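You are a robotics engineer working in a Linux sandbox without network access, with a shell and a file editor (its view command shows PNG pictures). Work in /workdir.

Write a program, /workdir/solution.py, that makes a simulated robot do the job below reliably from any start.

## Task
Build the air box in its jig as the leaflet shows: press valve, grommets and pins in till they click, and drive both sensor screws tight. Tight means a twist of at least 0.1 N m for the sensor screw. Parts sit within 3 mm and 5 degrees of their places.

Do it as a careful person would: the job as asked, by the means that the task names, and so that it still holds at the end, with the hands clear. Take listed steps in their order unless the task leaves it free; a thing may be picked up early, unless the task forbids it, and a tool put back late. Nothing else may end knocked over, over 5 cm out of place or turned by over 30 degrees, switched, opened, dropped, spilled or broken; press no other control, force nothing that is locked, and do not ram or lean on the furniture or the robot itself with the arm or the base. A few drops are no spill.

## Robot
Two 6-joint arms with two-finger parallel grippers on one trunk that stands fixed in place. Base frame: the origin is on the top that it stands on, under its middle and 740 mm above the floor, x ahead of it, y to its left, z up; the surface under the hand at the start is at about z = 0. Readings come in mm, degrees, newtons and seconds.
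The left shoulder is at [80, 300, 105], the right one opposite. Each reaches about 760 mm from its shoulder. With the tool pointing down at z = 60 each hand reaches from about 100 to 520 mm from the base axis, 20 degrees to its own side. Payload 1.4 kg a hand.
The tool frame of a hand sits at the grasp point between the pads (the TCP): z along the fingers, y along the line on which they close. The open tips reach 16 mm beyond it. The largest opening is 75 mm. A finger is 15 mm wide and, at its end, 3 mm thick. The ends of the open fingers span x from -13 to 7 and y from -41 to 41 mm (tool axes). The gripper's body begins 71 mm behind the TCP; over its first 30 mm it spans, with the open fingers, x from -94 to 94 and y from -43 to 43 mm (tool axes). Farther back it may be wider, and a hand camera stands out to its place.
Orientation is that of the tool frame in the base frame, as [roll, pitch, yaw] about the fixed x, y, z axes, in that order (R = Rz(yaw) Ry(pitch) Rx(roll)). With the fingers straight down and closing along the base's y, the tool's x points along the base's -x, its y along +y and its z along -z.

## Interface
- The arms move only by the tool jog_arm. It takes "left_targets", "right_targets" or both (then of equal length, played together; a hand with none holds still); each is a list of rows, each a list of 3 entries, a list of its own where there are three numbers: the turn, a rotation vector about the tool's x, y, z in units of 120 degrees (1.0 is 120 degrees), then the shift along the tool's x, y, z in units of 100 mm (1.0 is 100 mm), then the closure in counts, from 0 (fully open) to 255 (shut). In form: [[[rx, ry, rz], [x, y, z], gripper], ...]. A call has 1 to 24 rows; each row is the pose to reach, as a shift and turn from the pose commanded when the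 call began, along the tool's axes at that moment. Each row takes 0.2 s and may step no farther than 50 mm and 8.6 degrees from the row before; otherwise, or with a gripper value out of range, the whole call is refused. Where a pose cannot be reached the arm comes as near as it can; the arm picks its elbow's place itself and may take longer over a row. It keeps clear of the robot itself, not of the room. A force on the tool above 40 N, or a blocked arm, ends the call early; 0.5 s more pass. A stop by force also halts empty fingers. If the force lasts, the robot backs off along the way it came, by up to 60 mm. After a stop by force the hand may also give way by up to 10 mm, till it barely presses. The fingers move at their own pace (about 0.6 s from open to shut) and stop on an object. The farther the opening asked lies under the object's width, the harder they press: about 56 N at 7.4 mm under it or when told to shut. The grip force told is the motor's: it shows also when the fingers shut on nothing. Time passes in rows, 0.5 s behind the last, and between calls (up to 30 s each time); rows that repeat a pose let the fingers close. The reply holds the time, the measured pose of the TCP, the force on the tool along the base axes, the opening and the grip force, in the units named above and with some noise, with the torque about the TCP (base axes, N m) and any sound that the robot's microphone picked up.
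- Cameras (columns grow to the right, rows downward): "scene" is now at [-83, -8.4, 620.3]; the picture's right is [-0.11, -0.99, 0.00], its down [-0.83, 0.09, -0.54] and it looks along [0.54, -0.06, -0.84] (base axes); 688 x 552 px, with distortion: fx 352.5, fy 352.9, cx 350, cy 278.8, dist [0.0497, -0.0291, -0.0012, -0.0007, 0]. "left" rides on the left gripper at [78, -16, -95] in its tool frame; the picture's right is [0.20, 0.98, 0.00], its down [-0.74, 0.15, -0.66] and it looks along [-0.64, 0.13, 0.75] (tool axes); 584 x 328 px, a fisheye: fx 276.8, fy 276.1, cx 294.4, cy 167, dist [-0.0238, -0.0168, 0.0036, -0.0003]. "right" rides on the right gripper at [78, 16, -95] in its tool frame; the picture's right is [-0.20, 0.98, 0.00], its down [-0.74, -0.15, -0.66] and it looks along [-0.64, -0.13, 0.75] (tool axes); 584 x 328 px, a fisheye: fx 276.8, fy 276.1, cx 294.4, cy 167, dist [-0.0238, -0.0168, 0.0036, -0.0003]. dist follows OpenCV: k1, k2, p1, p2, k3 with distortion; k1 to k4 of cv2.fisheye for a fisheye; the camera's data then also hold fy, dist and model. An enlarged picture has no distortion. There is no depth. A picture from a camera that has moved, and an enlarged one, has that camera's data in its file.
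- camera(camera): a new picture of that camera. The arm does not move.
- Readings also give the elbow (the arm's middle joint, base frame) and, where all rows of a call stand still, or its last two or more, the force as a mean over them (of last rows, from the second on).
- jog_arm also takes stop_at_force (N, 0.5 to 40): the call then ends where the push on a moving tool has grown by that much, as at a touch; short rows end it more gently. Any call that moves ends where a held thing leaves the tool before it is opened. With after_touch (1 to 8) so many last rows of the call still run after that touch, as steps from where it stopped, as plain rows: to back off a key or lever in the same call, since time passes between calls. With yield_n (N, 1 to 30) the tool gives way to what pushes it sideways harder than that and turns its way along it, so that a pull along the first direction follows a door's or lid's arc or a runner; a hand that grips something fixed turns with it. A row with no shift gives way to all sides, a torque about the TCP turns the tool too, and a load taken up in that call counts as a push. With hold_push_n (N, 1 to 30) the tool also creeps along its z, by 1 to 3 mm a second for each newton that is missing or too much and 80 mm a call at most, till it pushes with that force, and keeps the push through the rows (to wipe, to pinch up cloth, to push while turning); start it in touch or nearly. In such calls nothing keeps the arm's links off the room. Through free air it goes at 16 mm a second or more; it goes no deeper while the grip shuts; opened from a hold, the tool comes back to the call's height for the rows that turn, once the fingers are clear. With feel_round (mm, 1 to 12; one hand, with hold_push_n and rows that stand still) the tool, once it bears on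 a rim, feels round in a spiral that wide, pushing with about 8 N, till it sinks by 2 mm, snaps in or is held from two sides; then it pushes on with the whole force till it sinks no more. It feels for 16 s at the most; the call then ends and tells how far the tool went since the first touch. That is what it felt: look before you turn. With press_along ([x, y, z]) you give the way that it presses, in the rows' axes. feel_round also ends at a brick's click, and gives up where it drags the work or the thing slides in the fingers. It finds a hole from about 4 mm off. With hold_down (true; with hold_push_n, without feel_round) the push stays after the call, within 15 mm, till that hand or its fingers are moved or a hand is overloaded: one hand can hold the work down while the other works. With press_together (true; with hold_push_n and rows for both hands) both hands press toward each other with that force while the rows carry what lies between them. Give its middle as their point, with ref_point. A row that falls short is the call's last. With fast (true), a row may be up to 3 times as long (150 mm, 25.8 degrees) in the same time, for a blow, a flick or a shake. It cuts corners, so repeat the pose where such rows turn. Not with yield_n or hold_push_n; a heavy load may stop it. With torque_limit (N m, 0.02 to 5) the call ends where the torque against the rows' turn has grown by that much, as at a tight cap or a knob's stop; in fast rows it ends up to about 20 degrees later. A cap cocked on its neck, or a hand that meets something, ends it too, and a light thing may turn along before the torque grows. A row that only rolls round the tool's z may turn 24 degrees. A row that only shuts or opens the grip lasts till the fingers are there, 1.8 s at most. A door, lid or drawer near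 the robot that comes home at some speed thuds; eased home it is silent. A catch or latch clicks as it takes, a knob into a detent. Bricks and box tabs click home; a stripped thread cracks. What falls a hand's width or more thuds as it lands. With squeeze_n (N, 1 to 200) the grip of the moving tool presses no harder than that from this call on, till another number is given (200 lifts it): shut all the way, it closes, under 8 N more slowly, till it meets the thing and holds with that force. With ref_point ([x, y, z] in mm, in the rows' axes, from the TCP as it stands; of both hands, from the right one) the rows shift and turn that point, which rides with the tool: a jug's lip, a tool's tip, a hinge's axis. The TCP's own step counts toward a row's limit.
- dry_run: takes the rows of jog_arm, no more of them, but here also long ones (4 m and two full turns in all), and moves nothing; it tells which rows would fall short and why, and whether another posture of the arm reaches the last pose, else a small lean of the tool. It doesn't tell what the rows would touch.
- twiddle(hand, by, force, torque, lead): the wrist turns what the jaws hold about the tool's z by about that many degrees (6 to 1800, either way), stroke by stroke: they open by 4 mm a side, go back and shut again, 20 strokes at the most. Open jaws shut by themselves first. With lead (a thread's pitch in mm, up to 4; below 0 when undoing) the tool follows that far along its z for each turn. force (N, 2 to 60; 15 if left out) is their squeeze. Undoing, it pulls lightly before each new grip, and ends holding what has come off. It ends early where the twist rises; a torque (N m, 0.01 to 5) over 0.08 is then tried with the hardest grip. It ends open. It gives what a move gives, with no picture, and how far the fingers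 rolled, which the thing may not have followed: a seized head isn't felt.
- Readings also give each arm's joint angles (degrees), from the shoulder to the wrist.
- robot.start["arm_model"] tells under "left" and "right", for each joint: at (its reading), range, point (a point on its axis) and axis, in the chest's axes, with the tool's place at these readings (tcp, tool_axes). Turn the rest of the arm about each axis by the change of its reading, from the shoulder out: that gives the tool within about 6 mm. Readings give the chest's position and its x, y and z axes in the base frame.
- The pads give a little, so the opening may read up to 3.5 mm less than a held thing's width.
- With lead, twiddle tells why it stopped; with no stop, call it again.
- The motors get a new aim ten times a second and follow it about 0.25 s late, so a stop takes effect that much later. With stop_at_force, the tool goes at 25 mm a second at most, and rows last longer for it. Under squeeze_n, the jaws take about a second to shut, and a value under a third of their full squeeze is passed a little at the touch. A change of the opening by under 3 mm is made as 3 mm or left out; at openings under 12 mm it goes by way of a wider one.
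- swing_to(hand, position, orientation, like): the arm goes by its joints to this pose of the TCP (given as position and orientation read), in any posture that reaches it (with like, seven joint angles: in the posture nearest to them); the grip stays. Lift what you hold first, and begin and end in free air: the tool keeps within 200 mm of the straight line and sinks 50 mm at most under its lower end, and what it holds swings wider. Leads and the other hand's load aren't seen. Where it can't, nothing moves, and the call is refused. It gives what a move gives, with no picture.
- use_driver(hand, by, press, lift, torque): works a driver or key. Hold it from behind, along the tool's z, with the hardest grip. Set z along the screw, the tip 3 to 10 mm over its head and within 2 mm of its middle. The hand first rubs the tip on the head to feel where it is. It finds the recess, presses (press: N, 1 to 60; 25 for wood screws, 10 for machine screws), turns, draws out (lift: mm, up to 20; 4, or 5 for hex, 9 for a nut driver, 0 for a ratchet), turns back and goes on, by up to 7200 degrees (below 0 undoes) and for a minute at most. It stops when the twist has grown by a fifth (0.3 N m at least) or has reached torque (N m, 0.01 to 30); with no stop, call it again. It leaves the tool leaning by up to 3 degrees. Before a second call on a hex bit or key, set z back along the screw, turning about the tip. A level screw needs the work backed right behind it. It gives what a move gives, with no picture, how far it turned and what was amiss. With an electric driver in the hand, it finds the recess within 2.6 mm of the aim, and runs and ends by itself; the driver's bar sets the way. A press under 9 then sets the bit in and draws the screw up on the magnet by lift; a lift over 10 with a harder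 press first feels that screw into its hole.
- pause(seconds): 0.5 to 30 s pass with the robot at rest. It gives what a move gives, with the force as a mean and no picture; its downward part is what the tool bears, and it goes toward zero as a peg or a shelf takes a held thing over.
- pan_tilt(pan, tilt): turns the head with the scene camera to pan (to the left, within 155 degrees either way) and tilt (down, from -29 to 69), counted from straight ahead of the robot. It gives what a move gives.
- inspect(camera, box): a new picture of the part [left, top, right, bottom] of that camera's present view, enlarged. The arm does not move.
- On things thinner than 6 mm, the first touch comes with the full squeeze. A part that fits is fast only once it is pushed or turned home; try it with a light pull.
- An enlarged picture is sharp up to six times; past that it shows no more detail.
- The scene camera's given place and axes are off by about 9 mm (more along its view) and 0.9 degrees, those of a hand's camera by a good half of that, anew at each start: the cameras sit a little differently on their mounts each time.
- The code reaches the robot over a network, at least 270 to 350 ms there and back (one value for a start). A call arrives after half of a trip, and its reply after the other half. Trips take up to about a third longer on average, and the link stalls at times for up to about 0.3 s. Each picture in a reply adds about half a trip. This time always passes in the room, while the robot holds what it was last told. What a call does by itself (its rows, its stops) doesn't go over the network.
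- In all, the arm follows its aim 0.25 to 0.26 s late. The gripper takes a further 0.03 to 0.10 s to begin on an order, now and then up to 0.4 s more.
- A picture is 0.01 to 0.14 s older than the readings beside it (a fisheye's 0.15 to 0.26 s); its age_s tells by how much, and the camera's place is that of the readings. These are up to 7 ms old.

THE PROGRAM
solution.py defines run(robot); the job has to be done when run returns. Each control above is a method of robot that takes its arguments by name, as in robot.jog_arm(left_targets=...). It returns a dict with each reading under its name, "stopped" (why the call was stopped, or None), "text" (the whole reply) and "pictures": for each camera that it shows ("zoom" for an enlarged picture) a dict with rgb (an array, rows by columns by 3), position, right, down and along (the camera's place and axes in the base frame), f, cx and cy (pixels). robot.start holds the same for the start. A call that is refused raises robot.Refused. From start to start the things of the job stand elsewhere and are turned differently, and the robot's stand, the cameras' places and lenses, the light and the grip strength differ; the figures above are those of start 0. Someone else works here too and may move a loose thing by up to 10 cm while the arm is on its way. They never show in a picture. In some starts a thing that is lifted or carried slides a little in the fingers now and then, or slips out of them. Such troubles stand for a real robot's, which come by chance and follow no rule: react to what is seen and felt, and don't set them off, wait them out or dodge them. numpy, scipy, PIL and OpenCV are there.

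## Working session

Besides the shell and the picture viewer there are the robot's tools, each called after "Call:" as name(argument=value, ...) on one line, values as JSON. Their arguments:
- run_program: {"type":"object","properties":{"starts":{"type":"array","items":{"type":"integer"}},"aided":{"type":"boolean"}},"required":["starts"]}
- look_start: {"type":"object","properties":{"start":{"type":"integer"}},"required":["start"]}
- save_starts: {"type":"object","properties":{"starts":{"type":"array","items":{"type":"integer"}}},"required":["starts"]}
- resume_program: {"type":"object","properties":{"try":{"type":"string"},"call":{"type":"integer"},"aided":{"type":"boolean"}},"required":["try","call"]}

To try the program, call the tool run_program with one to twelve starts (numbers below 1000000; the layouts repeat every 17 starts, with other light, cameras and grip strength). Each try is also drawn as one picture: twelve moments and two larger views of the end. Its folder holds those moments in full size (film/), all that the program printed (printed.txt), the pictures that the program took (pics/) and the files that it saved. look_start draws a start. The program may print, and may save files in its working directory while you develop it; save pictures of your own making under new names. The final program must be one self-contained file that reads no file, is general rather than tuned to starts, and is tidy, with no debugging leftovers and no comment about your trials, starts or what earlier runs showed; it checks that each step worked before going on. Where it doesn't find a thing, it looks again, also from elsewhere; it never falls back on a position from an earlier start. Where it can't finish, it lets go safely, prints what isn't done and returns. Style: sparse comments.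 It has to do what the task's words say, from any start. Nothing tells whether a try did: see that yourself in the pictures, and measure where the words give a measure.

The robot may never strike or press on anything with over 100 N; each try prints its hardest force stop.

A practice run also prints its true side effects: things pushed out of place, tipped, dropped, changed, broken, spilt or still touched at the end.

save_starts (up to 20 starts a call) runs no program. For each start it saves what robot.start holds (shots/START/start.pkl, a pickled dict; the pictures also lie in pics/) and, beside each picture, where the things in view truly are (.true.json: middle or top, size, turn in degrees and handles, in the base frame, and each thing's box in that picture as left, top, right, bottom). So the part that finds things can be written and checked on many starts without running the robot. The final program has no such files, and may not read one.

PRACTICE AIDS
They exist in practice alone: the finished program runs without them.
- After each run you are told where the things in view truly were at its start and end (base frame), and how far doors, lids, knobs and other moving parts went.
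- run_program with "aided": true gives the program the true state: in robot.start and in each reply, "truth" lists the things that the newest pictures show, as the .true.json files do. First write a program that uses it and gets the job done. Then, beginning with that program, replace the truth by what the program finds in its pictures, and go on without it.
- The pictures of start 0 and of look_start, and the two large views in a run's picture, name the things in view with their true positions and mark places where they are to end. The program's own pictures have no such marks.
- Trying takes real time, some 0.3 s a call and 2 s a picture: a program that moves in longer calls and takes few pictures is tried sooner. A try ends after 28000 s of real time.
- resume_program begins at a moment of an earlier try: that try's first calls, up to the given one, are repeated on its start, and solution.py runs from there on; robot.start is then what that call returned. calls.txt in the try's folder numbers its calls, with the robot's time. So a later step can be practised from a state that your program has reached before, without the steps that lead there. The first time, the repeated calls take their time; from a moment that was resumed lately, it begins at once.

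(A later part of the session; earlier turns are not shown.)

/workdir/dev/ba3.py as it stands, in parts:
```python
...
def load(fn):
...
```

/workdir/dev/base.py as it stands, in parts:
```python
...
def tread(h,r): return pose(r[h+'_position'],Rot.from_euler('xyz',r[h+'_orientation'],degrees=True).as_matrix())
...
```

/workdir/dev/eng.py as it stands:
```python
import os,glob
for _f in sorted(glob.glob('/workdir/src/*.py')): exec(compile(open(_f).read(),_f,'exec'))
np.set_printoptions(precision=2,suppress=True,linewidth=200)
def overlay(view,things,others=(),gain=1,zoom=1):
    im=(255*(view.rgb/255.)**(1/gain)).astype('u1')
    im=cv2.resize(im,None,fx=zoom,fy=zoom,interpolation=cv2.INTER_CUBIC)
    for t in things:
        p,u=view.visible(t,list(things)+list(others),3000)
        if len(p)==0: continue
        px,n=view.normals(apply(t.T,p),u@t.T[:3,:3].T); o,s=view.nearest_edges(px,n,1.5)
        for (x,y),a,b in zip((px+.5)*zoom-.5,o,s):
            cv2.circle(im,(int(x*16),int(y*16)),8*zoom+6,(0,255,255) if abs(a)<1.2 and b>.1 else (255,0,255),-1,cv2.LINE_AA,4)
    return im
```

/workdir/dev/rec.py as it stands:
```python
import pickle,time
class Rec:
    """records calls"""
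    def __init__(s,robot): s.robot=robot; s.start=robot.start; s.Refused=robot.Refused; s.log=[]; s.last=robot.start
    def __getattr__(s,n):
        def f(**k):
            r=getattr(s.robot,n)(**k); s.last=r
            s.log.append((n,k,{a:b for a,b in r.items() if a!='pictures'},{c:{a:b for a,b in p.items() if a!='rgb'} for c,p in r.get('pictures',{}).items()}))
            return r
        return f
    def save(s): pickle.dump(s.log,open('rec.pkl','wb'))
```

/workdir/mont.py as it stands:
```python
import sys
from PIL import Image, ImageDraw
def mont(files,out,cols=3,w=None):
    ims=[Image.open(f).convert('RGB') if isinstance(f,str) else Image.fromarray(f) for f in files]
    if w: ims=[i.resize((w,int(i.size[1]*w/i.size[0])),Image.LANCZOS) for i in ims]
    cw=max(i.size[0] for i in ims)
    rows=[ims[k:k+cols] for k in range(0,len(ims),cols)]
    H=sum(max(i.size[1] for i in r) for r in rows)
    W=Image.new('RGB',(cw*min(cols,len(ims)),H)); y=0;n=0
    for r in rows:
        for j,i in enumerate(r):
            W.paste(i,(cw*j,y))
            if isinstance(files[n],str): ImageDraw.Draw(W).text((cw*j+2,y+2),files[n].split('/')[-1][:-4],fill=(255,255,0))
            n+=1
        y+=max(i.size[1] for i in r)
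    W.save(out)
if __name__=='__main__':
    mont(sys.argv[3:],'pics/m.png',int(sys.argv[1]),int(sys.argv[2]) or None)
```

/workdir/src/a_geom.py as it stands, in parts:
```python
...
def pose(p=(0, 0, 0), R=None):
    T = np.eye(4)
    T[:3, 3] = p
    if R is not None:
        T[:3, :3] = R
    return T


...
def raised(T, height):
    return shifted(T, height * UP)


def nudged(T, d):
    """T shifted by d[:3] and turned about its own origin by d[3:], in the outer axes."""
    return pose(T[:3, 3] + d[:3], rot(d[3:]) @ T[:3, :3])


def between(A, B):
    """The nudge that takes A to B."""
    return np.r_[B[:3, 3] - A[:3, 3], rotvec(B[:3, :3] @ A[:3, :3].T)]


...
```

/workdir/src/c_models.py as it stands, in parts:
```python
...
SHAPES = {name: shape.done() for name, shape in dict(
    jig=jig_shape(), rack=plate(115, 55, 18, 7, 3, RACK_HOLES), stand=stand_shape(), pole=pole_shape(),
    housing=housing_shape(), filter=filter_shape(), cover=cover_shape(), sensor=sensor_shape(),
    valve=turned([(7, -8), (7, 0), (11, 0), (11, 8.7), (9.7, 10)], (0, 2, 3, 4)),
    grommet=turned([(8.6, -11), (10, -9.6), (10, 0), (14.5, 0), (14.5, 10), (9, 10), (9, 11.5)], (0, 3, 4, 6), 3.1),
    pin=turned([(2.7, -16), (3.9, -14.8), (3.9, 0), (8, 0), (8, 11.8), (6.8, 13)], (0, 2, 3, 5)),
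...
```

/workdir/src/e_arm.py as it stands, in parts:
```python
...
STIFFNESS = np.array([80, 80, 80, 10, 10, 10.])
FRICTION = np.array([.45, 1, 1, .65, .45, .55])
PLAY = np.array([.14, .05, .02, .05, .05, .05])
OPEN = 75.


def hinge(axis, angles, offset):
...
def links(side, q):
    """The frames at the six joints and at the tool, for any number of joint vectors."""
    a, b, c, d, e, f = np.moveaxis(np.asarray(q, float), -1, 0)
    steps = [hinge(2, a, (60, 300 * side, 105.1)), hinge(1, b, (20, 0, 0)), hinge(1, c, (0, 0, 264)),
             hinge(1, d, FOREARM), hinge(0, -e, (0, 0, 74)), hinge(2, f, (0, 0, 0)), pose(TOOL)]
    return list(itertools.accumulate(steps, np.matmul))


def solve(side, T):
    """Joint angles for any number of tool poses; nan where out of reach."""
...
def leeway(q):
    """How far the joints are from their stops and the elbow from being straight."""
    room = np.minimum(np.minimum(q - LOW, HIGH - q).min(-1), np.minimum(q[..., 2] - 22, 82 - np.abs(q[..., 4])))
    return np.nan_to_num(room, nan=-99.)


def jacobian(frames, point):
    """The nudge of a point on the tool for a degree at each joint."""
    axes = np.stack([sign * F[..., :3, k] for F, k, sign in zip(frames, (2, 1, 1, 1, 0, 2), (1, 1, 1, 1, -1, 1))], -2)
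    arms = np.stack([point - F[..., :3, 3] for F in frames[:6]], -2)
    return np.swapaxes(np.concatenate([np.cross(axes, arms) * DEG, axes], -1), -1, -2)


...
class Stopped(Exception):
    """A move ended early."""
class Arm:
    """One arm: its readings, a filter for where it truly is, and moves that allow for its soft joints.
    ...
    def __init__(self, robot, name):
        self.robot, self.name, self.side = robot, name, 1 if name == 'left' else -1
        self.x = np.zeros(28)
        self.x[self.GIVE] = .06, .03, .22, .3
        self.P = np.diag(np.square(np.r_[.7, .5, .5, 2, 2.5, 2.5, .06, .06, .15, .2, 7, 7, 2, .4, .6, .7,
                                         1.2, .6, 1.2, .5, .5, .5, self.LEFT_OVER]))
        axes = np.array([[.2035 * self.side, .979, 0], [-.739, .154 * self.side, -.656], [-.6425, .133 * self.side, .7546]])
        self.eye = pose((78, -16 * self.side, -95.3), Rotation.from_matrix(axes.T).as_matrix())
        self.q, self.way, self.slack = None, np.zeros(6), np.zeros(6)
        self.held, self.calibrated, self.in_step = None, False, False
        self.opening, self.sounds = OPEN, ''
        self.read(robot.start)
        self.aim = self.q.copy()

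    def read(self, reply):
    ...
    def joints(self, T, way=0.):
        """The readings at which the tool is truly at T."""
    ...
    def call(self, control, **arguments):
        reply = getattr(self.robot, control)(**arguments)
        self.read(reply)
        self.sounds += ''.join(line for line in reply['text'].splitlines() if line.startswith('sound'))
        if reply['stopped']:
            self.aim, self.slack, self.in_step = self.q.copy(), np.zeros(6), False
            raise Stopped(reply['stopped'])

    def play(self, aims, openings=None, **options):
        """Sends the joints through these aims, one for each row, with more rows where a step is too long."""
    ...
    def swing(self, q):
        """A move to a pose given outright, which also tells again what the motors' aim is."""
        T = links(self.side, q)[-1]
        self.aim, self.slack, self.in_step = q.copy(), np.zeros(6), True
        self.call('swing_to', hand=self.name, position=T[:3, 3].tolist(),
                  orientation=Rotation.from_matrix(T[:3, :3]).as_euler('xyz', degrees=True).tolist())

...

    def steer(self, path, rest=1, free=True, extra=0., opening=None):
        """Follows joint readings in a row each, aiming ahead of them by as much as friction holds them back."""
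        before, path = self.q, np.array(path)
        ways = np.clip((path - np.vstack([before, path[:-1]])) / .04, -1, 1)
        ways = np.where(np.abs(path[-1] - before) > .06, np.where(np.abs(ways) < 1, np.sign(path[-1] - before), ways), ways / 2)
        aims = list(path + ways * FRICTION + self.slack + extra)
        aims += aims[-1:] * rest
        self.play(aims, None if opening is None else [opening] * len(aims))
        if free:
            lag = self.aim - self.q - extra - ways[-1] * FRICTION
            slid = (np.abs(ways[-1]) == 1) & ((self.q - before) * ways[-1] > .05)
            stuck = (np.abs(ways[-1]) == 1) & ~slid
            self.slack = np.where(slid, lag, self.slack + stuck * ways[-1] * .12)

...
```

View /workdir/pics/m.png

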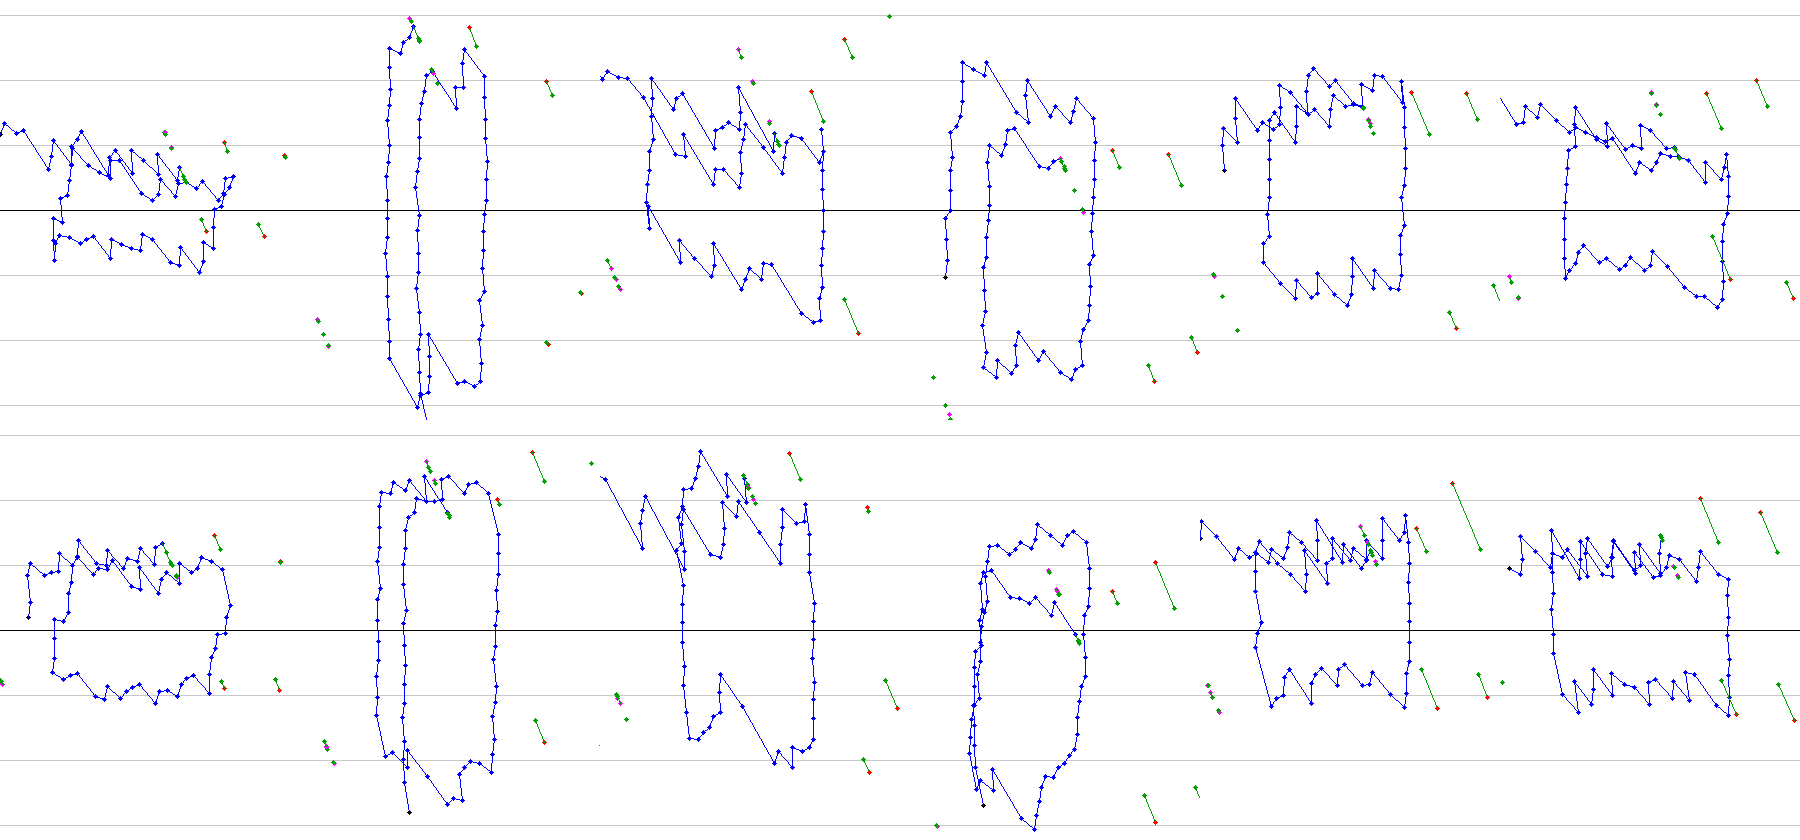

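```bash
cd /workdir/dev && cat > t4.py <<'E'
from eng import *
import pickle, base
for run in ('008_start0','008_start10'):
    L=pickle.load(open(f'../runs/{run}/rec.pkl','rb')); X=[];Y=[]
    for n,k,r,_ in L:
        if n=='swing_to': C=pose(k['position'],Rotation.from_euler('xyz',k['orientation'],degrees=True).as_matrix())
        else:
            t=k['right_targets'][-1]; C=C@pose(np.array(t[1])*100,rot(np.array(t[0])*120))
        T=base.tread('right',r); q=solve(-1,T); J=jacobian(links(-1,q),T[:3,3])
        tau=np.array(r['right_contact_force'])@J[:3]/DEG/1000+np.array(r['right_moment'])@J[3:]
        X.append(solve(-1,C)-q); Y.append(tau)
    X=np.array(X);Y=np.array(Y)
    for j in range(6):
        p=np.polyfit(X[:,j],Y[:,j],1); res=(Y[:,j]-np.polyval(p,X[:,j]))/p[0]
        print(run,j,'kp',round(p[0]/DEG,1),'off',round(p[1]/p[0],2),'res deg',res.std().round(2),'diff',(np.diff(res).std()/1.41).round(2))
print([k for k in r])
L=pickle.load(open('../runs/009_start0/L.pkl','rb')); Q=np.array([l[2] for l in L]); print(np.diff(Q,axis=0)[8:30])
E
python3 t4.py
```

```text
008_start0 0 kp -28.7 off 0.05 res deg 0.54 diff 0.58
008_start0 1 kp 7.8 off -0.55 res deg 3.62 diff 3.58
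008_start0 2 kp -77.3 off 0.3 res deg 0.46 diff 0.45
008_start0 3 kp 30.8 off -0.27 res deg 1.47 diff 1.39
008_start0 4 kp -1.3 off 0.69 res deg 8.52 diff 10.23
008_start0 5 kp -3.7 off -0.24 res deg 2.01 diff 1.98
008_start10 0 kp -35.9 off -0.03 res deg 0.35 diff 0.35
008_start10 1 kp 11.3 off -0.15 res deg 2.74 diff 2.55
008_start10 2 kp -81.3 off -0.07 res deg 0.36 diff 0.42
008_start10 3 kp 32.3 off 0.01 res deg 1.41 diff 1.32
008_start10 4 kp -0.6 off -2.44 res deg 21.35 diff 21.74
008_start10 5 kp -5.2 off -0.23 res deg 1.44 diff 1.28
['stopped', 'text', 'time_s', 'left_position', 'left_orientation', 'left_contact_force', 'left_moment', 'left_width', 'left_gripper_force', 'left_joint angles', 'left_elbow', 'right_position', 'right_orientation', 'right_contact_force', 'right_moment', 'right_width', 'right_gripper_force', 'right_joint angles', 'right_elbow', "right joints allow a turn about the tool's z of", 'chest position', 'chest axes', 'head pan, tilt']
[[ 0.28  0.01 -0.02  0.11  0.11  0.11]
 [ 0.21 -0.03  0.54  0.07  0.02  0.19]
 [ 0.19  0.04  0.03  0.03 -0.02  0.19]
 [ 0.01 -0.07  0.16  0.    0.2   0.18]
 [ 0.15  0.03  0.29  0.    0.31  0.13]
 [ 0.4   0.05  0.04  0.2  -0.01  0.42]
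 [ 0.2  -0.01 -0.02  0.2   0.03  0.07]
 [ 0.1   0.01  0.05  0.04  0.09  0.22]
 [ 0.04  0.03  0.04  0.53  0.29  0.08]
 [ 0.28  0.06  0.32  0.23  0.11  0.08]
 [ 0.05  0.03  0.35 -0.05  0.33  0.18]
 [ 0.14  0.12  0.03  0.03  0.17  0.15]
 [ 0.2   0.43  0.03  0.42 -0.01  0.18]
 [ 0.09 -0.01  0.1   0.08  0.19  0.32]
 [ 0.3   0.15  0.17  0.27  0.03 -0.01]
 [ 0.1  -0.03  0.33  0.07  0.16  0.28]
 [ 0.03  0.04  0.07  0.04  0.35  0.06]
 [ 0.13  0.36 -0.02  0.31 -0.01  0.05]
 [-0.07  0.01  0.02  0.03  0.06  0.02]
 [-0.1   0.02 -0.   -0.02 -0.    0.  ]
 [-0.05  0.   -0.   -0.    0.01 -0.02]
 [-0.13  0.03  0.01 -0.01  0.   -0.07]]
```

```bash
cd /workdir && cat > solution.py <<'E'
import sys; sys.path.insert(0,'/workdir/dev')
from eng import *
from rec import Rec
import pickle
def run(robot):
    robot=Rec(robot); a=Arm(robot,'right'); rng=np.random.default_rng(0)
    a.swing(a.q+[0,-10,0,0,0,0]); out=open('o.txt','w')
    q0=np.array([30,5,90,55,10,20.]); a.play([q0,q0,q0])
    for name,amps in (('d12',np.linspace(2.4,.4,12)),('d8',np.linspace(2.2,.6,8)),('d6x2',np.repeat(np.linspace(1.5,.5,6),2)),('d16',np.linspace(2.,.8,16))):
        E=[]
        for k in range(9):
            c=q0+rng.uniform(-.7,.7,6)
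            sg=(-1.)**(np.arange(len(amps))//(2 if 'x2' in name else 1))
            a.play([c+s*m*FRICTION*[1,1,-1,1,1,1] for s,m in zip(sg,amps)]+[c]); E.append(a.q-c)
        print(name,'mean',np.mean(E,0),'sd',np.std(E,0),'diff',np.std(np.diff(E,axis=0),0)/1.41,file=out)
    for sg in (1,-1):
        for m in (1,1.2,1.4,1.6,1.8,2,2.4,2.8):
            for k in range(2):
                q=a.q.copy(); a.play([q+sg*m*FRICTION,q]); print('pulse',sg*m,a.q-q,file=out)
E
```

```text
(no output)
```

Call:
run_program(starts=[0,10])

```text
start 0: the program ran to its end; ended at 173 s after 70 calls; force stops 0; side effects: none; picture: runs/010_start0/film.png
truly, at the start (base frame, mm): compact housing middle [482.0, 195.0, 35.0], turned -90.0 degrees; panel filter middle [528.0, -109.0, 29.0], turned -89.0 degrees; compact cover middle [487.0, -422.0, 39.0], turned -98.0 degrees; plug-in sensor middle [190.0, -193.0, 24.0], turned -86.0 degrees; drain valve middle [319.0, -26.0, 21.0], turned -154.0 degrees; mount grommet middle [475.0, -13.0, 11.0], turned 75.0 degrees; mount grommet middle [89.0, 7.0, 11.0], turned -38.0 degrees; mount grommet middle [109.0, 159.0, 11.0], turned 82.0 degrees; locking pin middle [279.0, 29.0, 20.0], turned 41.0 degrees; locking pin middle [230.0, 165.0, 8.0], turned 93.0 degrees; locking pin middle [329.0, 382.0, 8.0], turned 110.0 degrees; locking pin middle [370.0, 110.0, 8.0], turned 27.0 degrees; sensor screw middle [460.0, -265.0, 4.0], turned 12.0 degrees; stubby screwdriver middle [296.0, -455.0, 66.0], turned -87.0 degrees; notebook middle [700.0, 400.0, 7.0], turned -81.0 degrees; leaflet middle [742.0, -65.0, 133.0], turned -93.0 degrees
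truly, at the end (base frame, mm): compact housing middle [482.0, 195.0, 35.0], turned -90.0 degrees; panel filter middle [528.0, -109.0, 29.0], turned -89.0 degrees; compact cover middle [487.0, -422.0, 39.0], turned -98.0 degrees; plug-in sensor middle [190.0, -193.0, 24.0], turned -86.0 degrees; drain valve middle [319.0, -26.0, 21.0], turned -154.0 degrees; mount grommet middle [475.0, -13.0, 11.0], turned 75.0 degrees; mount grommet middle [89.0, 7.0, 11.0], turned -38.0 degrees; mount grommet middle [109.0, 159.0, 11.0], turned 82.0 degrees; locking pin middle [279.0, 29.0, 20.0], turned 41.0 degrees; locking pin middle [230.0, 165.0, 8.0], turned 93.0 degrees; locking pin middle [329.0, 382.0, 8.0], turned 110.0 degrees; locking pin middle [370.0, 110.0, 8.0], turned 27.0 degrees; sensor screw middle [460.0, -265.0, 4.0], turned 12.0 degrees; notebook middle [700.0, 400.0, 7.0], turned -81.0 degrees; leaflet middle [742.0, -65.0, 133.0], turned -93.0 degrees

start 10: the program ran to its end; ended at 168 s after 70 calls; force stops 0; side effects: none; picture: runs/010_start10/film.png
truly, at the start (base frame, mm): compact housing middle [464.0, 220.0, 35.0], turned -92.0 degrees; panel filter middle [527.0, -58.0, 29.0], turned -180.0 degrees; compact cover middle [506.0, -460.0, 39.0], turned -165.0 degrees; plug-in sensor middle [299.0, -159.0, 36.0], turned 6.0 degrees; drain valve middle [288.0, -91.0, 21.0], turned 94.0 degrees; mount grommet middle [321.0, 409.0, 11.0], turned 59.0 degrees; mount grommet middle [379.0, -2.0, 23.0], turned -74.0 degrees; mount grommet middle [226.0, 58.0, 11.0], turned 172.0 degrees; locking pin middle [223.0, 344.0, 8.0], turned -147.0 degrees; locking pin middle [222.0, 220.0, 8.0], turned -18.0 degrees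; locking pin middle [200.0, 257.0, 8.0], turned 96.0 degrees; locking pin middle [274.0, 334.0, 8.0], turned -16.0 degrees; sensor screw middle [111.0, -7.0, 4.0], turned 100.0 degrees; sensor screw middle [431.0, -288.0, 4.0], turned 133.0 degrees; stubby screwdriver middle [296.0, -455.0, 66.0], turned -87.0 degrees; notebook middle [700.0, 400.0, 7.0], turned -81.0 degrees
truly, at the end (base frame, mm): compact housing middle [464.0, 220.0, 35.0], turned -92.0 degrees; panel filter middle [527.0, -58.0, 29.0], turned -180.0 degrees; compact cover middle [506.0, -460.0, 39.0], turned -165.0 degrees; plug-in sensor middle [299.0, -159.0, 36.0], turned 6.0 degrees; drain valve middle [288.0, -91.0, 21.0], turned 94.0 degrees; mount grommet middle [321.0, 409.0, 11.0], turned 59.0 degrees; mount grommet middle [379.0, -2.0, 23.0], turned -74.0 degrees; mount grommet middle [226.0, 58.0, 11.0], turned 172.0 degrees; locking pin middle [223.0, 344.0, 8.0], turned -147.0 degrees; locking pin middle [222.0, 220.0, 8.0], turned -18.0 degrees; locking pin middle [200.0, 257.0, 8.0], turned 96.0 degrees; locking pin middle [274.0, 334.0, 8.0], turned -16.0 degrees; sensor screw middle [111.0, -7.0, 4.0], turned 100.0 degrees; sensor screw middle [431.0, -288.0, 4.0], turned 133.0 degrees; notebook middle [700.0, 400.0, 7.0], turned -81.0 degrees; stubby screwdriver middle [296.0, -455.0, 66.0], turned -87.0 degrees
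```

```bash
cd /workdir && grep -h '^d' runs/010_start0/o.txt runs/010_start10/o.txt; paste <(grep pulse runs/010_start0/o.txt) <(grep pulse runs/010_start10/o.txt)
```

```text
d12 mean [-0.05  0.21  0.2   0.03 -0.08 -0.02] sd [0.12 0.29 0.32 0.32 0.23 0.21] diff [0.08 0.3  0.35 0.41 0.19 0.25]
d8 mean [ 0.05  0.25  0.14 -0.01  0.06  0.02] sd [0.11 0.29 0.31 0.24 0.28 0.29] diff [0.14 0.3  0.26 0.2  0.31 0.32]
d6x2 mean [ 0.04  0.29  0.18  0.04 -0.06  0.04] sd [0.09 0.15 0.15 0.24 0.19 0.12] diff [0.1  0.12 0.14 0.2  0.19 0.11]
d16 mean [-0.02  0.12  0.15  0.09 -0.06 -0.06] sd [0.12 0.34 0.22 0.24 0.3  0.27] diff [0.11 0.42 0.28 0.2  0.3  0.36]
d12 mean [ 0.08  0.26 -0.    0.16 -0.09  0.06] sd [0.14 0.27 0.42 0.46 0.22 0.18] diff [0.15 0.31 0.54 0.56 0.2  0.19]
d8 mean [ 0.01  0.26  0.16 -0.02 -0.01  0.03] sd [0.17 0.27 0.34 0.24 0.2  0.17] diff [0.23 0.24 0.37 0.21 0.23 0.19]
d6x2 mean [ 0.06  0.13  0.07  0.12 -0.09  0.02] sd [0.07 0.1  0.09 0.22 0.08 0.12] diff [0.07 0.11 0.12 0.22 0.1  0.12]
d16 mean [ 0.1   0.16  0.09  0.15 -0.07  0.03] sd [0.16 0.31 0.37 0.37 0.19 0.15] diff [0.16 0.41 0.47 0.32 0.2  0.2 ]
pulse 1 [ 0.16  0.    0.05  0.   -0.01  0.07]	pulse 1 [ 0.17  0.03 -0.01  0.02  0.04  0.  ]
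pulse 1 [ 0.07  0.02 -0.01  0.02  0.02  0.  ]	pulse 1 [ 0.09 -0.01  0.    0.   -0.01  0.04]
pulse 1.2 [-0.04 -0.01  0.01 -0.01  0.02  0.02]	pulse 1.2 [ 0.06 -0.03 -0.    0.    0.02  0.07]
pulse 1.2 [-0.13  0.01 -0.   -0.    0.02 -0.01]	pulse 1.2 [ 0.02 -0.01  0.01 -0.   -0.02  0.1 ]
pulse 1.4 [-0.02 -0.01  0.04 -0.03 -0.04 -0.01]	pulse 1.4 [ 0.01  0.03 -0.03  0.06 -0.02  0.15]
pulse 1.4 [ 0.01 -0.01  0.01  0.01  0.    0.  ]	pulse 1.4 [-0.02 -0.02  0.23 -0.05  0.04  0.01]
pulse 1.6 [ 0.09  0.12 -0.05  0.03 -0.    0.05]	pulse 1.6 [ 0.05  0.01  0.45 -0.04  0.    0.27]
pulse 1.6 [-0.01  0.26 -0.02  0.09  0.01  0.02]	pulse 1.6 [0.02 0.03 0.   0.05 0.   0.16]
pulse 1.8 [-0.    0.37  0.06 -0.    0.01  0.08]	pulse 1.8 [-0.01  0.17  0.22  0.04 -0.    0.08]
pulse 1.8 [0.14 0.04 0.65 0.07 0.01 0.03]	pulse 1.8 [ 0.04  0.04  0.39 -0.04  0.06  0.05]
pulse 2 [ 0.28  0.19  0.36 -0.   -0.03  0.23]	pulse 2 [0.07 0.09 0.5  0.03 0.04 0.19]
pulse 2 [-0.09  0.04  0.68  0.02  0.02  0.1 ]	pulse 2 [ 0.05  0.15  0.51  0.05 -0.02  0.18]
pulse 2.4 [-0.07  1.04  0.03  0.15  0.02 -0.03]	pulse 2.4 [0.04 0.43 0.76 0.05 0.04 0.12]
pulse 2.4 [ 0.02  1.09 -0.01  0.09  0.06  0.04]	pulse 2.4 [ 0.08  0.66  0.34  0.19 -0.04  0.12]
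pulse 2.8 [0.06 1.1  1.02 0.39 0.04 0.28]	pulse 2.8 [0.15 1.15 1.48 0.27 0.18 0.66]
pulse 2.8 [0.06 1.37 0.48 0.76 0.2  0.14]	pulse 2.8 [0.25 0.87 1.41 0.43 0.22 0.43]
pulse -1 [-0.04  0.05 -0.07  0.08 -0.03 -0.07]	pulse -1 [-0.03  0.04 -0.32  0.09 -0.03 -0.12]
pulse -1 [-0.02 -0.01  0.01 -0.03 -0.03  0.03]	pulse -1 [-0.03  0.    0.01 -0.06 -0.   -0.01]
pulse -1.2 [ 0.01 -0.   -0.01  0.    0.    0.01]	pulse -1.2 [-0.01 -0.    0.    0.01  0.01 -0.06]
pulse -1.2 [ 0.14  0.   -0.   -0.   -0.02  0.02]	pulse -1.2 [-0.03 -0.01  0.01 -0.03 -0.   -0.02]
pulse -1.4 [-0.17 -0.03 -0.    0.03  0.01 -0.03]	pulse -1.4 [ 0.02 -0.   -0.03  0.02 -0.07 -0.08]
pulse -1.4 [ 0.08  0.01 -0.01 -0.01 -0.01  0.04]	pulse -1.4 [-0.05 -0.02  0.03  0.03  0.06 -0.13]
pulse -1.6 [-0.09 -0.02 -0.18  0.01  0.02 -0.06]	pulse -1.6 [-0.02 -0.   -0.   -0.02  0.01 -0.22]
pulse -1.6 [-0.07  0.01 -0.16 -0.01  0.01 -0.08]	pulse -1.6 [ 0.01  0.03 -0.05  0.05 -0.07 -0.14]
pulse -1.8 [-0.14 -0.02 -0.03  0.04 -0.01 -0.13]	pulse -1.8 [-0.01 -0.03 -0.01 -0.03 -0.06 -0.18]
pulse -1.8 [-0.12 -0.02 -0.11 -0.07 -0.01 -0.17]	pulse -1.8 [-0.02 -0.01 -0.06 -0.02  0.01 -0.16]
pulse -2 [ 0.01 -0.07  0.11 -0.15 -0.07 -0.11]	pulse -2 [-0.02 -0.01 -0.06  0.02 -0.12 -0.32]
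pulse -2 [ 0.1  -0.14  0.36 -0.52  0.03 -0.06]	pulse -2 [ 0.    0.05 -0.48  0.   -0.16 -0.17]
pulse -2.4 [-0.02 -0.2  -0.02 -0.3  -0.12 -0.05]	pulse -2.4 [-0.09 -0.1  -0.62 -0.04 -0.08 -0.19]
pulse -2.4 [ 0.05 -0.16  0.05 -0.37 -0.02 -0.1 ]	pulse -2.4 [-0.04 -0.12 -0.42  0.01 -0.12 -0.3 ]
pulse -2.8 [ 0.11 -1.01 -0.29 -0.57 -0.39 -0.17]	pulse -2.8 [-0.09 -0.81 -0.99 -0.29 -0.48 -0.29]
pulse -2.8 [ 0.11 -0.79 -0.33 -0.56 -0.43 -0.13]	pulse -2.8 [-0.08 -0.66 -0.85 -0.27 -0.4  -0.37]
```

```bash
cd /workdir && python3 - <<'E'
s=open('src/e_arm.py').read()
i=s.index("    def steer(self")
s=s[:i]+'''    def lag(self, way):
        """How far the aim must lead each joint for it to move this way."""
        return self.drag[:, 0] + way * self.drag[:, 1]

    def steer(self, path, rest=2, free=True, push=0., opening=None):
        """Follows joint readings, a row for each, then rests. Without a push, it ends with the joints at ease."""
        before, path = self.q, np.array(path)
        steps = np.diff(np.vstack([before, path]), axis=0)
        ways, way = [], np.zeros(6)
        for step in steps[::-1]:
            way = np.where(np.abs(step) > .03, np.sign(step), way)
            ways.insert(0, way)
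        for k in range(1, len(ways)):
            ways[k] = np.where(ways[k] == 0, ways[k - 1], ways[k])
        aims = [q + self.lag(way) + push for q, way in zip(path, ways)]
        last = aims[-1]
        aims += [last] * rest + ([] if np.any(push) else [path[-1] + self.lag(0)])
        self.play(aims, None if opening is None else [opening] * len(aims))
        travel = np.abs(steps).sum(0)
        self.drag_cov += np.minimum(travel.max() / 25, 1) * np.diag([.2, .06]) ** 2 + np.diag([.04, .02]) ** 2
        for j in np.nonzero(ways[-1] * free)[0]:
            h = np.array([1, ways[-1][j]])
            gain = self.drag_cov[j] @ h / (h @ self.drag_cov[j] @ h + (.08 + .01 * min(travel.max(), 15)) ** 2)
            self.drag[j] += gain * np.clip(last[j] - self.q[j] - h @ self.drag[j], -1, 1)
            self.drag_cov[j] -= np.outer(gain, h @ self.drag_cov[j])
            self.way[j] = ways[-1][j]

    def line(self, T, step=12., **options):
        """A straight move of the tool, from where it is."""
        start, d = self.T, between(self.T, T)
        n = math.ceil(max(norm(d[:3]) / step, norm(d[3:]) / 6, 1))
        way = np.clip((self.joints(T) - self.q) / .15 + self.way, -1, 1)
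        path = np.array([self.joints(nudged(start, d * k / n), way) for k in range(1, n + 1)])
        if np.isnan(path).any():
            raise Stopped('out of reach')
        self.steer(np.where(np.abs(path - self.q).max(0) < .12, self.q, path), **options)

    def settle(self, T, point=(1, 0, 12), weights=None, within=.5, tries=5):
        """Brings a point of the tool to its place at T with as few joints as will do; gives what it is still off by.

        A joint cannot slide by less than a few tenths of a degree, so it backs off and comes again.
        """
        weights = np.diag([1, 1, 1, .25, .25, .25]) if weights is None else weights
        for attempt in range(tries + 1):
            here = self.T @ pose(point)
            d = weights @ between(here, T @ pose(point))
            if attempt == tries or norm(d) < within:
                return norm(d)
            J = weights @ jacobian(links(self.side, self.q + self.offsets), here[:3, 3])
            options = []
            for used in map(list, SUBSETS):
                step = np.zeros(6)
                step[used] = np.linalg.solve(J[:, used].T @ J[:, used] + .01 * np.eye(len(used)), J[:, used].T @ d)
                options.append((norm(np.r_[J @ step - d, .13 * J[:, used].ravel()]) + .02 * len(used), step, used))
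            _, step, used = min(options, key=lambda o: o[0])
            way = np.zeros(6)
            way[used] = np.where(np.abs(step) > .45, np.sign(step), np.where(self.way < 0, -1, 1))[used]
            goal = self.q + step + PLAY * (way - self.way) * np.abs(way)
            back = np.where((goal - self.q) * way > .45, self.q, goal - .55 * way)
            self.steer([back] * 2 * bool(np.any(back != self.q)) + [goal])
'''
s=s.replace("        self.q, self.way, self.slack = None, np.zeros(6), np.zeros(6)\n","        self.q, self.way = None, np.zeros(6)\n        self.drag, self.drag_cov = np.c_[np.zeros(6), FRICTION], np.array([np.diag([.25, .2]) ** 2] * 6)\n")
s=s.replace("self.aim, self.slack, self.in_step = self.q.copy(), np.zeros(6), False","self.aim, self.in_step = self.q.copy(), False\n            self.drag_cov[:, 0, 0] += 1")
s=s.replace("self.aim, self.slack, self.in_step = q.copy(), np.zeros(6), True","self.aim, self.in_step, self.drag[:, 0] = q.copy(), True, 0")
s=s.replace("FRICTION = np.array([.45, 1, 1, .65, .45, .55])","FRICTION = np.array([.4, 1, .8, .7, .55, .5])")
s=s.replace("OPEN = 75.\n","OPEN = 75.\nSUBSETS = [used for n in range(1, 7) for used in itertools.combinations(range(6), n)]\n")
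open('src/e_arm.py','w').write(s)
E
cat > solution.py <<'E'
import sys; sys.path.insert(0,'/workdir/dev')
from eng import *
from rec import Rec
def run(robot):
    robot=Rec(robot); a=Arm(robot,'right'); rng=np.random.default_rng(0)
    a.swing(a.q+[0,-10,0,0,0,0])
    out=open('o.txt','w'); W=np.diag([1,1,.3,.25,.25,.25])
    for k in range(9):
        while True:
            T=pose(rng.uniform([200,-300,140],[420,0,170]),rz(rng.uniform(-60,100))@ry(180+rng.uniform(-45,35)))
            q=a.joints(T)
            if leeway(q)>8 and leeway(a.joints(raised(T,-25)))>5: break
        a.steer([q]); P=pose((1,0,12))
        print('far',between(a.T,T),a.drag.T.round(2).tolist(),file=out); E=[]
        for i in range(5):
            e=a.settle(T,weights=W,tries=1,within=.35); E.append(e)
            if e<.35: break
        print('   ',np.array(E),between(a.T@P,T@P),file=out)
        q=a.q.copy(); a.steer([q+[0,.8,0,0,0,0]]); print('  j2',a.q-q,file=out); T=a.T
        for dz in (-6,-20):
            a.line(raised(T,dz),step=4); print(' down',dz,between(a.T,raised(T,dz)),file=out)
    robot.save()
E
```

```text
(no output)
```

Call:
run_program(starts=[0,10])

```text
start 0: the program ran to its end; ended at 151 s after 71 calls; force stops 0; side effects: none; picture: runs/011_start0/film.png
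truly, at the start (base frame, mm): compact housing middle [482.0, 195.0, 35.0], turned -90.0 degrees; panel filter middle [528.0, -109.0, 29.0], turned -89.0 degrees; compact cover middle [487.0, -422.0, 39.0], turned -98.0 degrees; plug-in sensor middle [190.0, -193.0, 24.0], turned -86.0 degrees; drain valve middle [319.0, -26.0, 21.0], turned -154.0 degrees; mount grommet middle [475.0, -13.0, 11.0], turned 75.0 degrees; mount grommet middle [89.0, 7.0, 11.0], turned -38.0 degrees; mount grommet middle [109.0, 159.0, 11.0], turned 82.0 degrees; locking pin middle [279.0, 29.0, 20.0], turned 41.0 degrees; locking pin middle [230.0, 165.0, 8.0], turned 93.0 degrees; locking pin middle [329.0, 382.0, 8.0], turned 110.0 degrees; locking pin middle [370.0, 110.0, 8.0], turned 27.0 degrees; sensor screw middle [460.0, -265.0, 4.0], turned 12.0 degrees; stubby screwdriver middle [296.0, -455.0, 66.0], turned -87.0 degrees; notebook middle [700.0, 400.0, 7.0], turned -81.0 degrees; leaflet middle [742.0, -65.0, 133.0], turned -93.0 degrees
truly, at the end (base frame, mm): compact housing middle [482.0, 195.0, 35.0], turned -90.0 degrees; panel filter middle [528.0, -109.0, 29.0], turned -89.0 degrees; compact cover middle [487.0, -422.0, 39.0], turned -98.0 degrees; plug-in sensor middle [190.0, -193.0, 24.0], turned -86.0 degrees; drain valve middle [319.0, -26.0, 21.0], turned -154.0 degrees; mount grommet middle [475.0, -13.0, 11.0], turned 75.0 degrees; mount grommet middle [89.0, 7.0, 11.0], turned -38.0 degrees; mount grommet middle [109.0, 159.0, 11.0], turned 82.0 degrees; locking pin middle [279.0, 29.0, 20.0], turned 41.0 degrees; locking pin middle [230.0, 165.0, 8.0], turned 93.0 degrees; locking pin middle [329.0, 382.0, 8.0], turned 110.0 degrees; locking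 pin middle [370.0, 110.0, 8.0], turned 27.0 degrees; sensor screw middle [460.0, -265.0, 4.0], turned 12.0 degrees; notebook middle [700.0, 400.0, 7.0], turned -81.0 degrees; leaflet middle [742.0, -65.0, 133.0], turned -93.0 degrees

start 10: the program ran to its end; ended at 163 s after 79 calls; force stops 0; side effects: none; picture: runs/011_start10/film.png
truly, at the start (base frame, mm): compact housing middle [464.0, 220.0, 35.0], turned -92.0 degrees; panel filter middle [527.0, -58.0, 29.0], turned -180.0 degrees; compact cover middle [506.0, -460.0, 39.0], turned -165.0 degrees; plug-in sensor middle [299.0, -159.0, 36.0], turned 6.0 degrees; drain valve middle [288.0, -91.0, 21.0], turned 94.0 degrees; mount grommet middle [321.0, 409.0, 11.0], turned 59.0 degrees; mount grommet middle [379.0, -2.0, 23.0], turned -74.0 degrees; mount grommet middle [226.0, 58.0, 11.0], turned 172.0 degrees; locking pin middle [223.0, 344.0, 8.0], turned -147.0 degrees; locking pin middle [222.0, 220.0, 8.0], turned -18.0 degrees; locking pin middle [200.0, 257.0, 8.0], turned 96.0 degrees; locking pin middle [274.0, 334.0, 8.0], turned -16.0 degrees; sensor screw middle [111.0, -7.0, 4.0], turned 100.0 degrees; sensor screw middle [431.0, -288.0, 4.0], turned 133.0 degrees; stubby screwdriver middle [296.0, -455.0, 66.0], turned -87.0 degrees; notebook middle [700.0, 400.0, 7.0], turned -81.0 degrees
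truly, at the end (base frame, mm): compact housing middle [464.0, 220.0, 35.0], turned -92.0 degrees; panel filter middle [527.0, -58.0, 29.0], turned -180.0 degrees; compact cover middle [506.0, -460.0, 39.0], turned -165.0 degrees; plug-in sensor middle [299.0, -159.0, 36.0], turned 6.0 degrees; drain valve middle [288.0, -91.0, 21.0], turned 94.0 degrees; mount grommet middle [321.0, 409.0, 11.0], turned 59.0 degrees; mount grommet middle [379.0, -2.0, 23.0], turned -74.0 degrees; mount grommet middle [226.0, 58.0, 11.0], turned 172.0 degrees; locking pin middle [223.0, 344.0, 8.0], turned -147.0 degrees; locking pin middle [222.0, 220.0, 8.0], turned -18.0 degrees; locking pin middle [200.0, 257.0, 8.0], turned 96.0 degrees; locking pin middle [274.0, 334.0, 8.0], turned -16.0 degrees; sensor screw middle [111.0, -7.0, 4.0], turned 100.0 degrees; sensor screw middle [431.0, -288.0, 4.0], turned 133.0 degrees; notebook middle [700.0, 400.0, 7.0], turned -81.0 degrees; leaflet middle [752.0, -83.0, 133.0], turned -89.0 degrees
```

```bash
cd /workdir && cat runs/011_start0/o.txt;  grep -v 'far' runs/011_start10/o.txt | cut -c1-75
```

```text
far [-0.04 -1.1   3.19  0.12 -0.67 -0.55] [[-0.0, -0.27, -0.05, 0.17, -0.25, 0.31], [0.4, 1.11, 0.78, 0.63, 0.65, 0.63]]
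    [1.26 0.64 0.53 0.42 0.43] [ 0.23 -0.03  0.1  -0.    0.04 -1.44]
  j2 [-0.04  1.19 -0.06  0.05 -0.02 -0.01]
 down -6 [ 0.74  1.09  2.26  0.44 -0.29  0.01]
 down -20 [-0.06 -0.02  1.39  0.27 -0.16  0.04]
far [-0.45  1.97 -1.45  0.26  0.47  0.47] [[0.16, -0.06, -0.3, 0.13, -0.02, 0.02], [0.32, 0.87, 0.74, 0.65, 0.75, 0.81]]
    [0.55 0.47 0.33] [ 0.01  0.31  0.35 -0.14 -0.1   0.13]
  j2 [ 0.04  0.7  -0.04  0.04 -0.01  0.02]
 down -6 [-0.79 -0.34 -1.57 -0.03  0.09 -0.02]
 down -20 [-1.06 -0.5   0.78  0.   -0.   -0.03]
far [ 1.65  1.11  1.85  0.31 -0.35  0.43] [[0.06, 0.12, -0.13, -0.03, 0.09, -0.08], [0.28, 0.98, 0.88, 0.73, 0.79, 0.82]]
    [0.45 0.45 0.48 0.47 0.26] [-0.21  0.01 -0.35  0.23  0.31 -0.24]
  j2 [-0.03  1.42 -0.    0.01 -0.05  0.01]
 down -6 [-0.16 -0.14 -0.96 -0.21  0.3   0.02]
 down -20 [ 0.54 -0.72  1.5   0.06 -0.07 -0.14]
far [ 1.15 -1.06 -0.25  0.02  0.05 -0.5 ] [[-0.05, -0.11, -0.34, 0.21, 0.01, 0.26], [0.31, 0.78, 0.86, 0.67, 0.77, 0.82]]
    [0.55 0.3 ] [ 0.26  0.03 -0.2   0.3   0.26  0.35]
  j2 [-0.02  0.57 -0.09  0.05  0.01 -0.03]
 down -6 [-0.76  0.87 -3.23  0.02 -0.04  0.2 ]
 down -20 [ 0.3   0.44  3.81  0.16 -0.43  0.08]
far [ 0.35 -1.36 -1.22 -0.12  0.5  -0.23] [[-0.04, 0.03, -0.08, -0.05, -0.1, 0.28], [0.36, 0.94, 1.05, 0.78, 0.83, 0.8]]
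    [1.12 0.59 0.37 0.32] [-0.11  0.1  -0.41  0.48  0.26 -0.87]
  j2 [ 0.02  0.37  0.01 -0.02 -0.03  0.02]
 down -6 [-0.1  -0.06  1.59  0.05 -0.19 -0.  ]
 down -20 [ 0.58 -1.35 -0.82  0.06 -0.23 -0.23]
far [ 0.82  0.63  0.96 -0.45 -0.41  0.26] [[-0.02, -0.19, -0.13, -0.14, -0.35, -0.02], [0.42, 0.95, 1.04, 0.82, 0.86, 0.8]]
    [0.87 0.64 0.42 0.41 0.33] [ 0.03  0.09  0.05 -0.88  0.24  0.89]
  j2 [-0.15  0.88 -0.01 -0.09 -0.07 -0.07]
 down -6 [-0.07 -0.17 -0.6  -0.18  0.11 -0.02]
 down -20 [ 0.13  0.15 -0.43 -0.26  0.16  0.04]
far [-1.51  1.03  0.91  0.2   0.09  0.35] [[0.21, -0.16, -0.19, 0.11, -0.05, -0.11], [0.39, 0.82, 1.04, 0.78, 0.89, 0.58]]
    [2.14 0.28] [-0.16 -0.01  0.66 -0.16  0.17 -0.42]
  j2 [ 0.02  0.97  0.05 -0.05 -0.08 -0.01]
 down -6 [ 1.5   0.27 -1.12 -0.02 -0.01  0.02]
 down -20 [-0.73 -0.26  0.96 -0.02 -0.    0.  ]
far [ 2.93  0.38  1.37  0.29 -0.39 -0.21] [[0.04, -0.11, -0.05, -0.17, -0.05, 0.01], [0.35, 0.67, 0.97, 0.81, 0.82, 0.58]]
    [2.1  1.   1.7  1.59 1.31] [-1.13 -0.54 -0.99  0.08  0.78  0.44]
  j2 [-0.05  0.57 -0.03  0.05 -0.02  0.  ]
 down -6 [ 1.34  0.26  1.32  0.18 -0.6  -0.02]
 down -20 [-0.24 -0.73  1.33  0.08 -0.24 -0.15]
far [-0.86 -0.36 -0.59 -0.02  0.46  0.36] [[-0.06, -0.1, -0.02, -0.04, 0.13, -0.36], [0.31, 0.82, 1.0, 0.9, 0.84, 0.76]]
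    [0.75 0.99 0.33] [-0.14 -0.22  0.48  0.3   0.34  0.39]
  j2 [-0.03  0.46  0.03 -0.03 -0.01  0.06]
 down -6 [-0.2  -0.04  3.16  0.14 -0.25 -0.02]
 down -20 [-0.52 -0.16  1.39  0.21 -0.36 -0.02]
    [0.63 0.52 0.52 0.51 0.49] [-0.09  0.16 -1.26  0.35  0.32 -0.89]
  j2 [-0.    0.82 -0.05  0.06 -0.07 -0.03]
 down -6 [ 0.17  0.19  1.73  0.3  -0.23  0.03]
 down -20 [ 0.1   0.09  0.53  0.06 -0.04  0.08]
    [0.99 0.76 0.43 0.43 0.45] [-0.36 -0.04 -0.   -0.04  0.24  1.07]
  j2 [ 0.02  0.73 -0.09  0.06 -0.04 -0.01]
 down -6 [-0.13 -0.06  0.54  0.07 -0.15  0.  ]
 down -20 [ 0.24 -0.09  0.32  0.07 -0.24  0.1 ]
    [1.01 0.81 0.47 0.37 0.36] [-0.04 -0.22 -0.   -0.65 -0.72  0.54]
  j2 [ 0.04  0.88 -0.06  0.   -0.02 -0.09]
 down -6 [ 1.03 -0.04 -0.51 -0.14  0.23 -0.26]
 down -20 [-0.05 -0.89  0.64 -0.08  0.14 -0.18]
    [0.88 0.52 0.51 0.21] [ 0.02  0.08  0.33  0.42  0.13 -0.5 ]
  j2 [ 0.05  0.87 -0.11  0.12  0.01 -0.02]
 down -6 [ 0.4   0.1  -0.39  0.06 -0.19 -0.02]
 down -20 [-0.03 -0.02 -0.05  0.03 -0.08  0.01]
    [0.54 0.38 0.36 0.44 0.39] [-0.03 -0.26 -0.77  0.18  0.51 -0.34]
  j2 [ 0.07  1.04 -0.08 -0.02 -0.06 -0.02]
 down -6 [-0.4  -0.17 -0.15  0.01 -0.14  0.03]
 down -20 [-0.04 -0.06 -0.3  -0.11  0.33  0.06]
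    [0.73 0.42 0.54 0.41 0.38] [-0.23  0.27  0.11  0.16 -0.04  0.54]
  j2 [ 0.03  1.01 -0.03  0.   -0.1   0.03]
 down -6 [-0.09 -0.13 -0.06 -0.34  0.22  0.  ]
 down -20 [0.15 0.24 0.75 0.06 0.04 0.04]
    [0.36 0.62 0.34] [-0.23  0.22 -0.07  0.18  0.38  0.2 ]
  j2 [-0.01  0.78 -0.12  0.09 -0.01  0.04]
 down -6 [ 1.06  0.25  0.32  0.11 -0.48  0.01]
 down -20 [ 0.02  0.92  0.59  0.02 -0.21  0.26]
    [0.93 0.9  0.95 1.15 0.62] [-0.12 -0.06  0.97 -0.89 -0.12  1.91]
  j2 [-0.03  0.7  -0.16  0.12 -0.   -0.03]
 down -6 [-0.3  -0.29 -0.49 -0.12  0.17 -0.  ]
 down -20 [-0.31 -0.18  1.44 -0.01 -0.19  0.09]
    [0.47 0.41 0.46 0.51 0.64] [-0.35 -0.43 -0.61 -0.27  0.43  0.86]
  j2 [-0.03  0.79 -0.04  0.08 -0.03  0.03]
 down -6 [-0.27 -0.14  1.47  0.08 -0.17 -0.01]
 down -20 [-1.17 -0.57 -0.27  0.08 -0.16  0.06]
```

```bash
cd /workdir
cd dev && cat > t5.py <<'E'
from eng import *
import pickle,json
from collections import defaultdict
S=defaultdict(list)
for s in range(17):
    p=pickle.load(open(f'../shots/{s}/start.pkl','rb'))['pictures']['scene']; im=p['rgb'].astype('f4')+4
    L=np.dstack([np.log(im[...,0]/im[...,1]),np.log(im[...,2]/im[...,1]),np.log(im[...,1])])
    g=L[200:450,150:540].reshape(-1,3); m=np.median(g[g[:,0]<-.15],0); S['matabs'].append(m); S['matsd'].append(g[g[:,0]<-.15].std(0))
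    w=g[(g[:,0]>-.15)&(g[:,2]>m[2]+.15)]; S['white'].append(np.median(w,0)-m)
    for t in json.load(open(f'../shots/{s}/pics/000_scene.true.json'))['things']:
        l,tp,r,b=t['box']; cx,cy=(l+r)//2,(tp+b)//2; k=t['name'].split()[-1]; w=max(1,min(r-l,b-tp)//4)
        S[k].append(np.median(L[cy-w:cy+w+1,cx-w:cx+w+1].reshape(-1,3),0)-m)
for k,v in S.items(): print(k,len(v),np.percentile(v,10,axis=0),np.median(v,0),np.percentile(v,90,axis=0))
E
python3 t5.py; cd ..; python3 mont.py 3 560 runs/005_start7/pics/007_*.png runs/005_start8/pics/007_*.png runs/004_start3/pics/007_*.png runs/004_start4/pics/007_*.png shots/5/pics/000_scene.png shots/14/pics/000_scene.png
```

```text
Traceback (most recent call last):
  File "/workdir/dev/t5.py", line 11, in <module>
    l,tp,r,b=t['box']; cx,cy=(l+r)//2,(tp+b)//2; k=t['name'].split()[-1]; w=max(1,min(r-l,b-tp)//4)
             ~^^^^^^^
KeyError: 'box'
```

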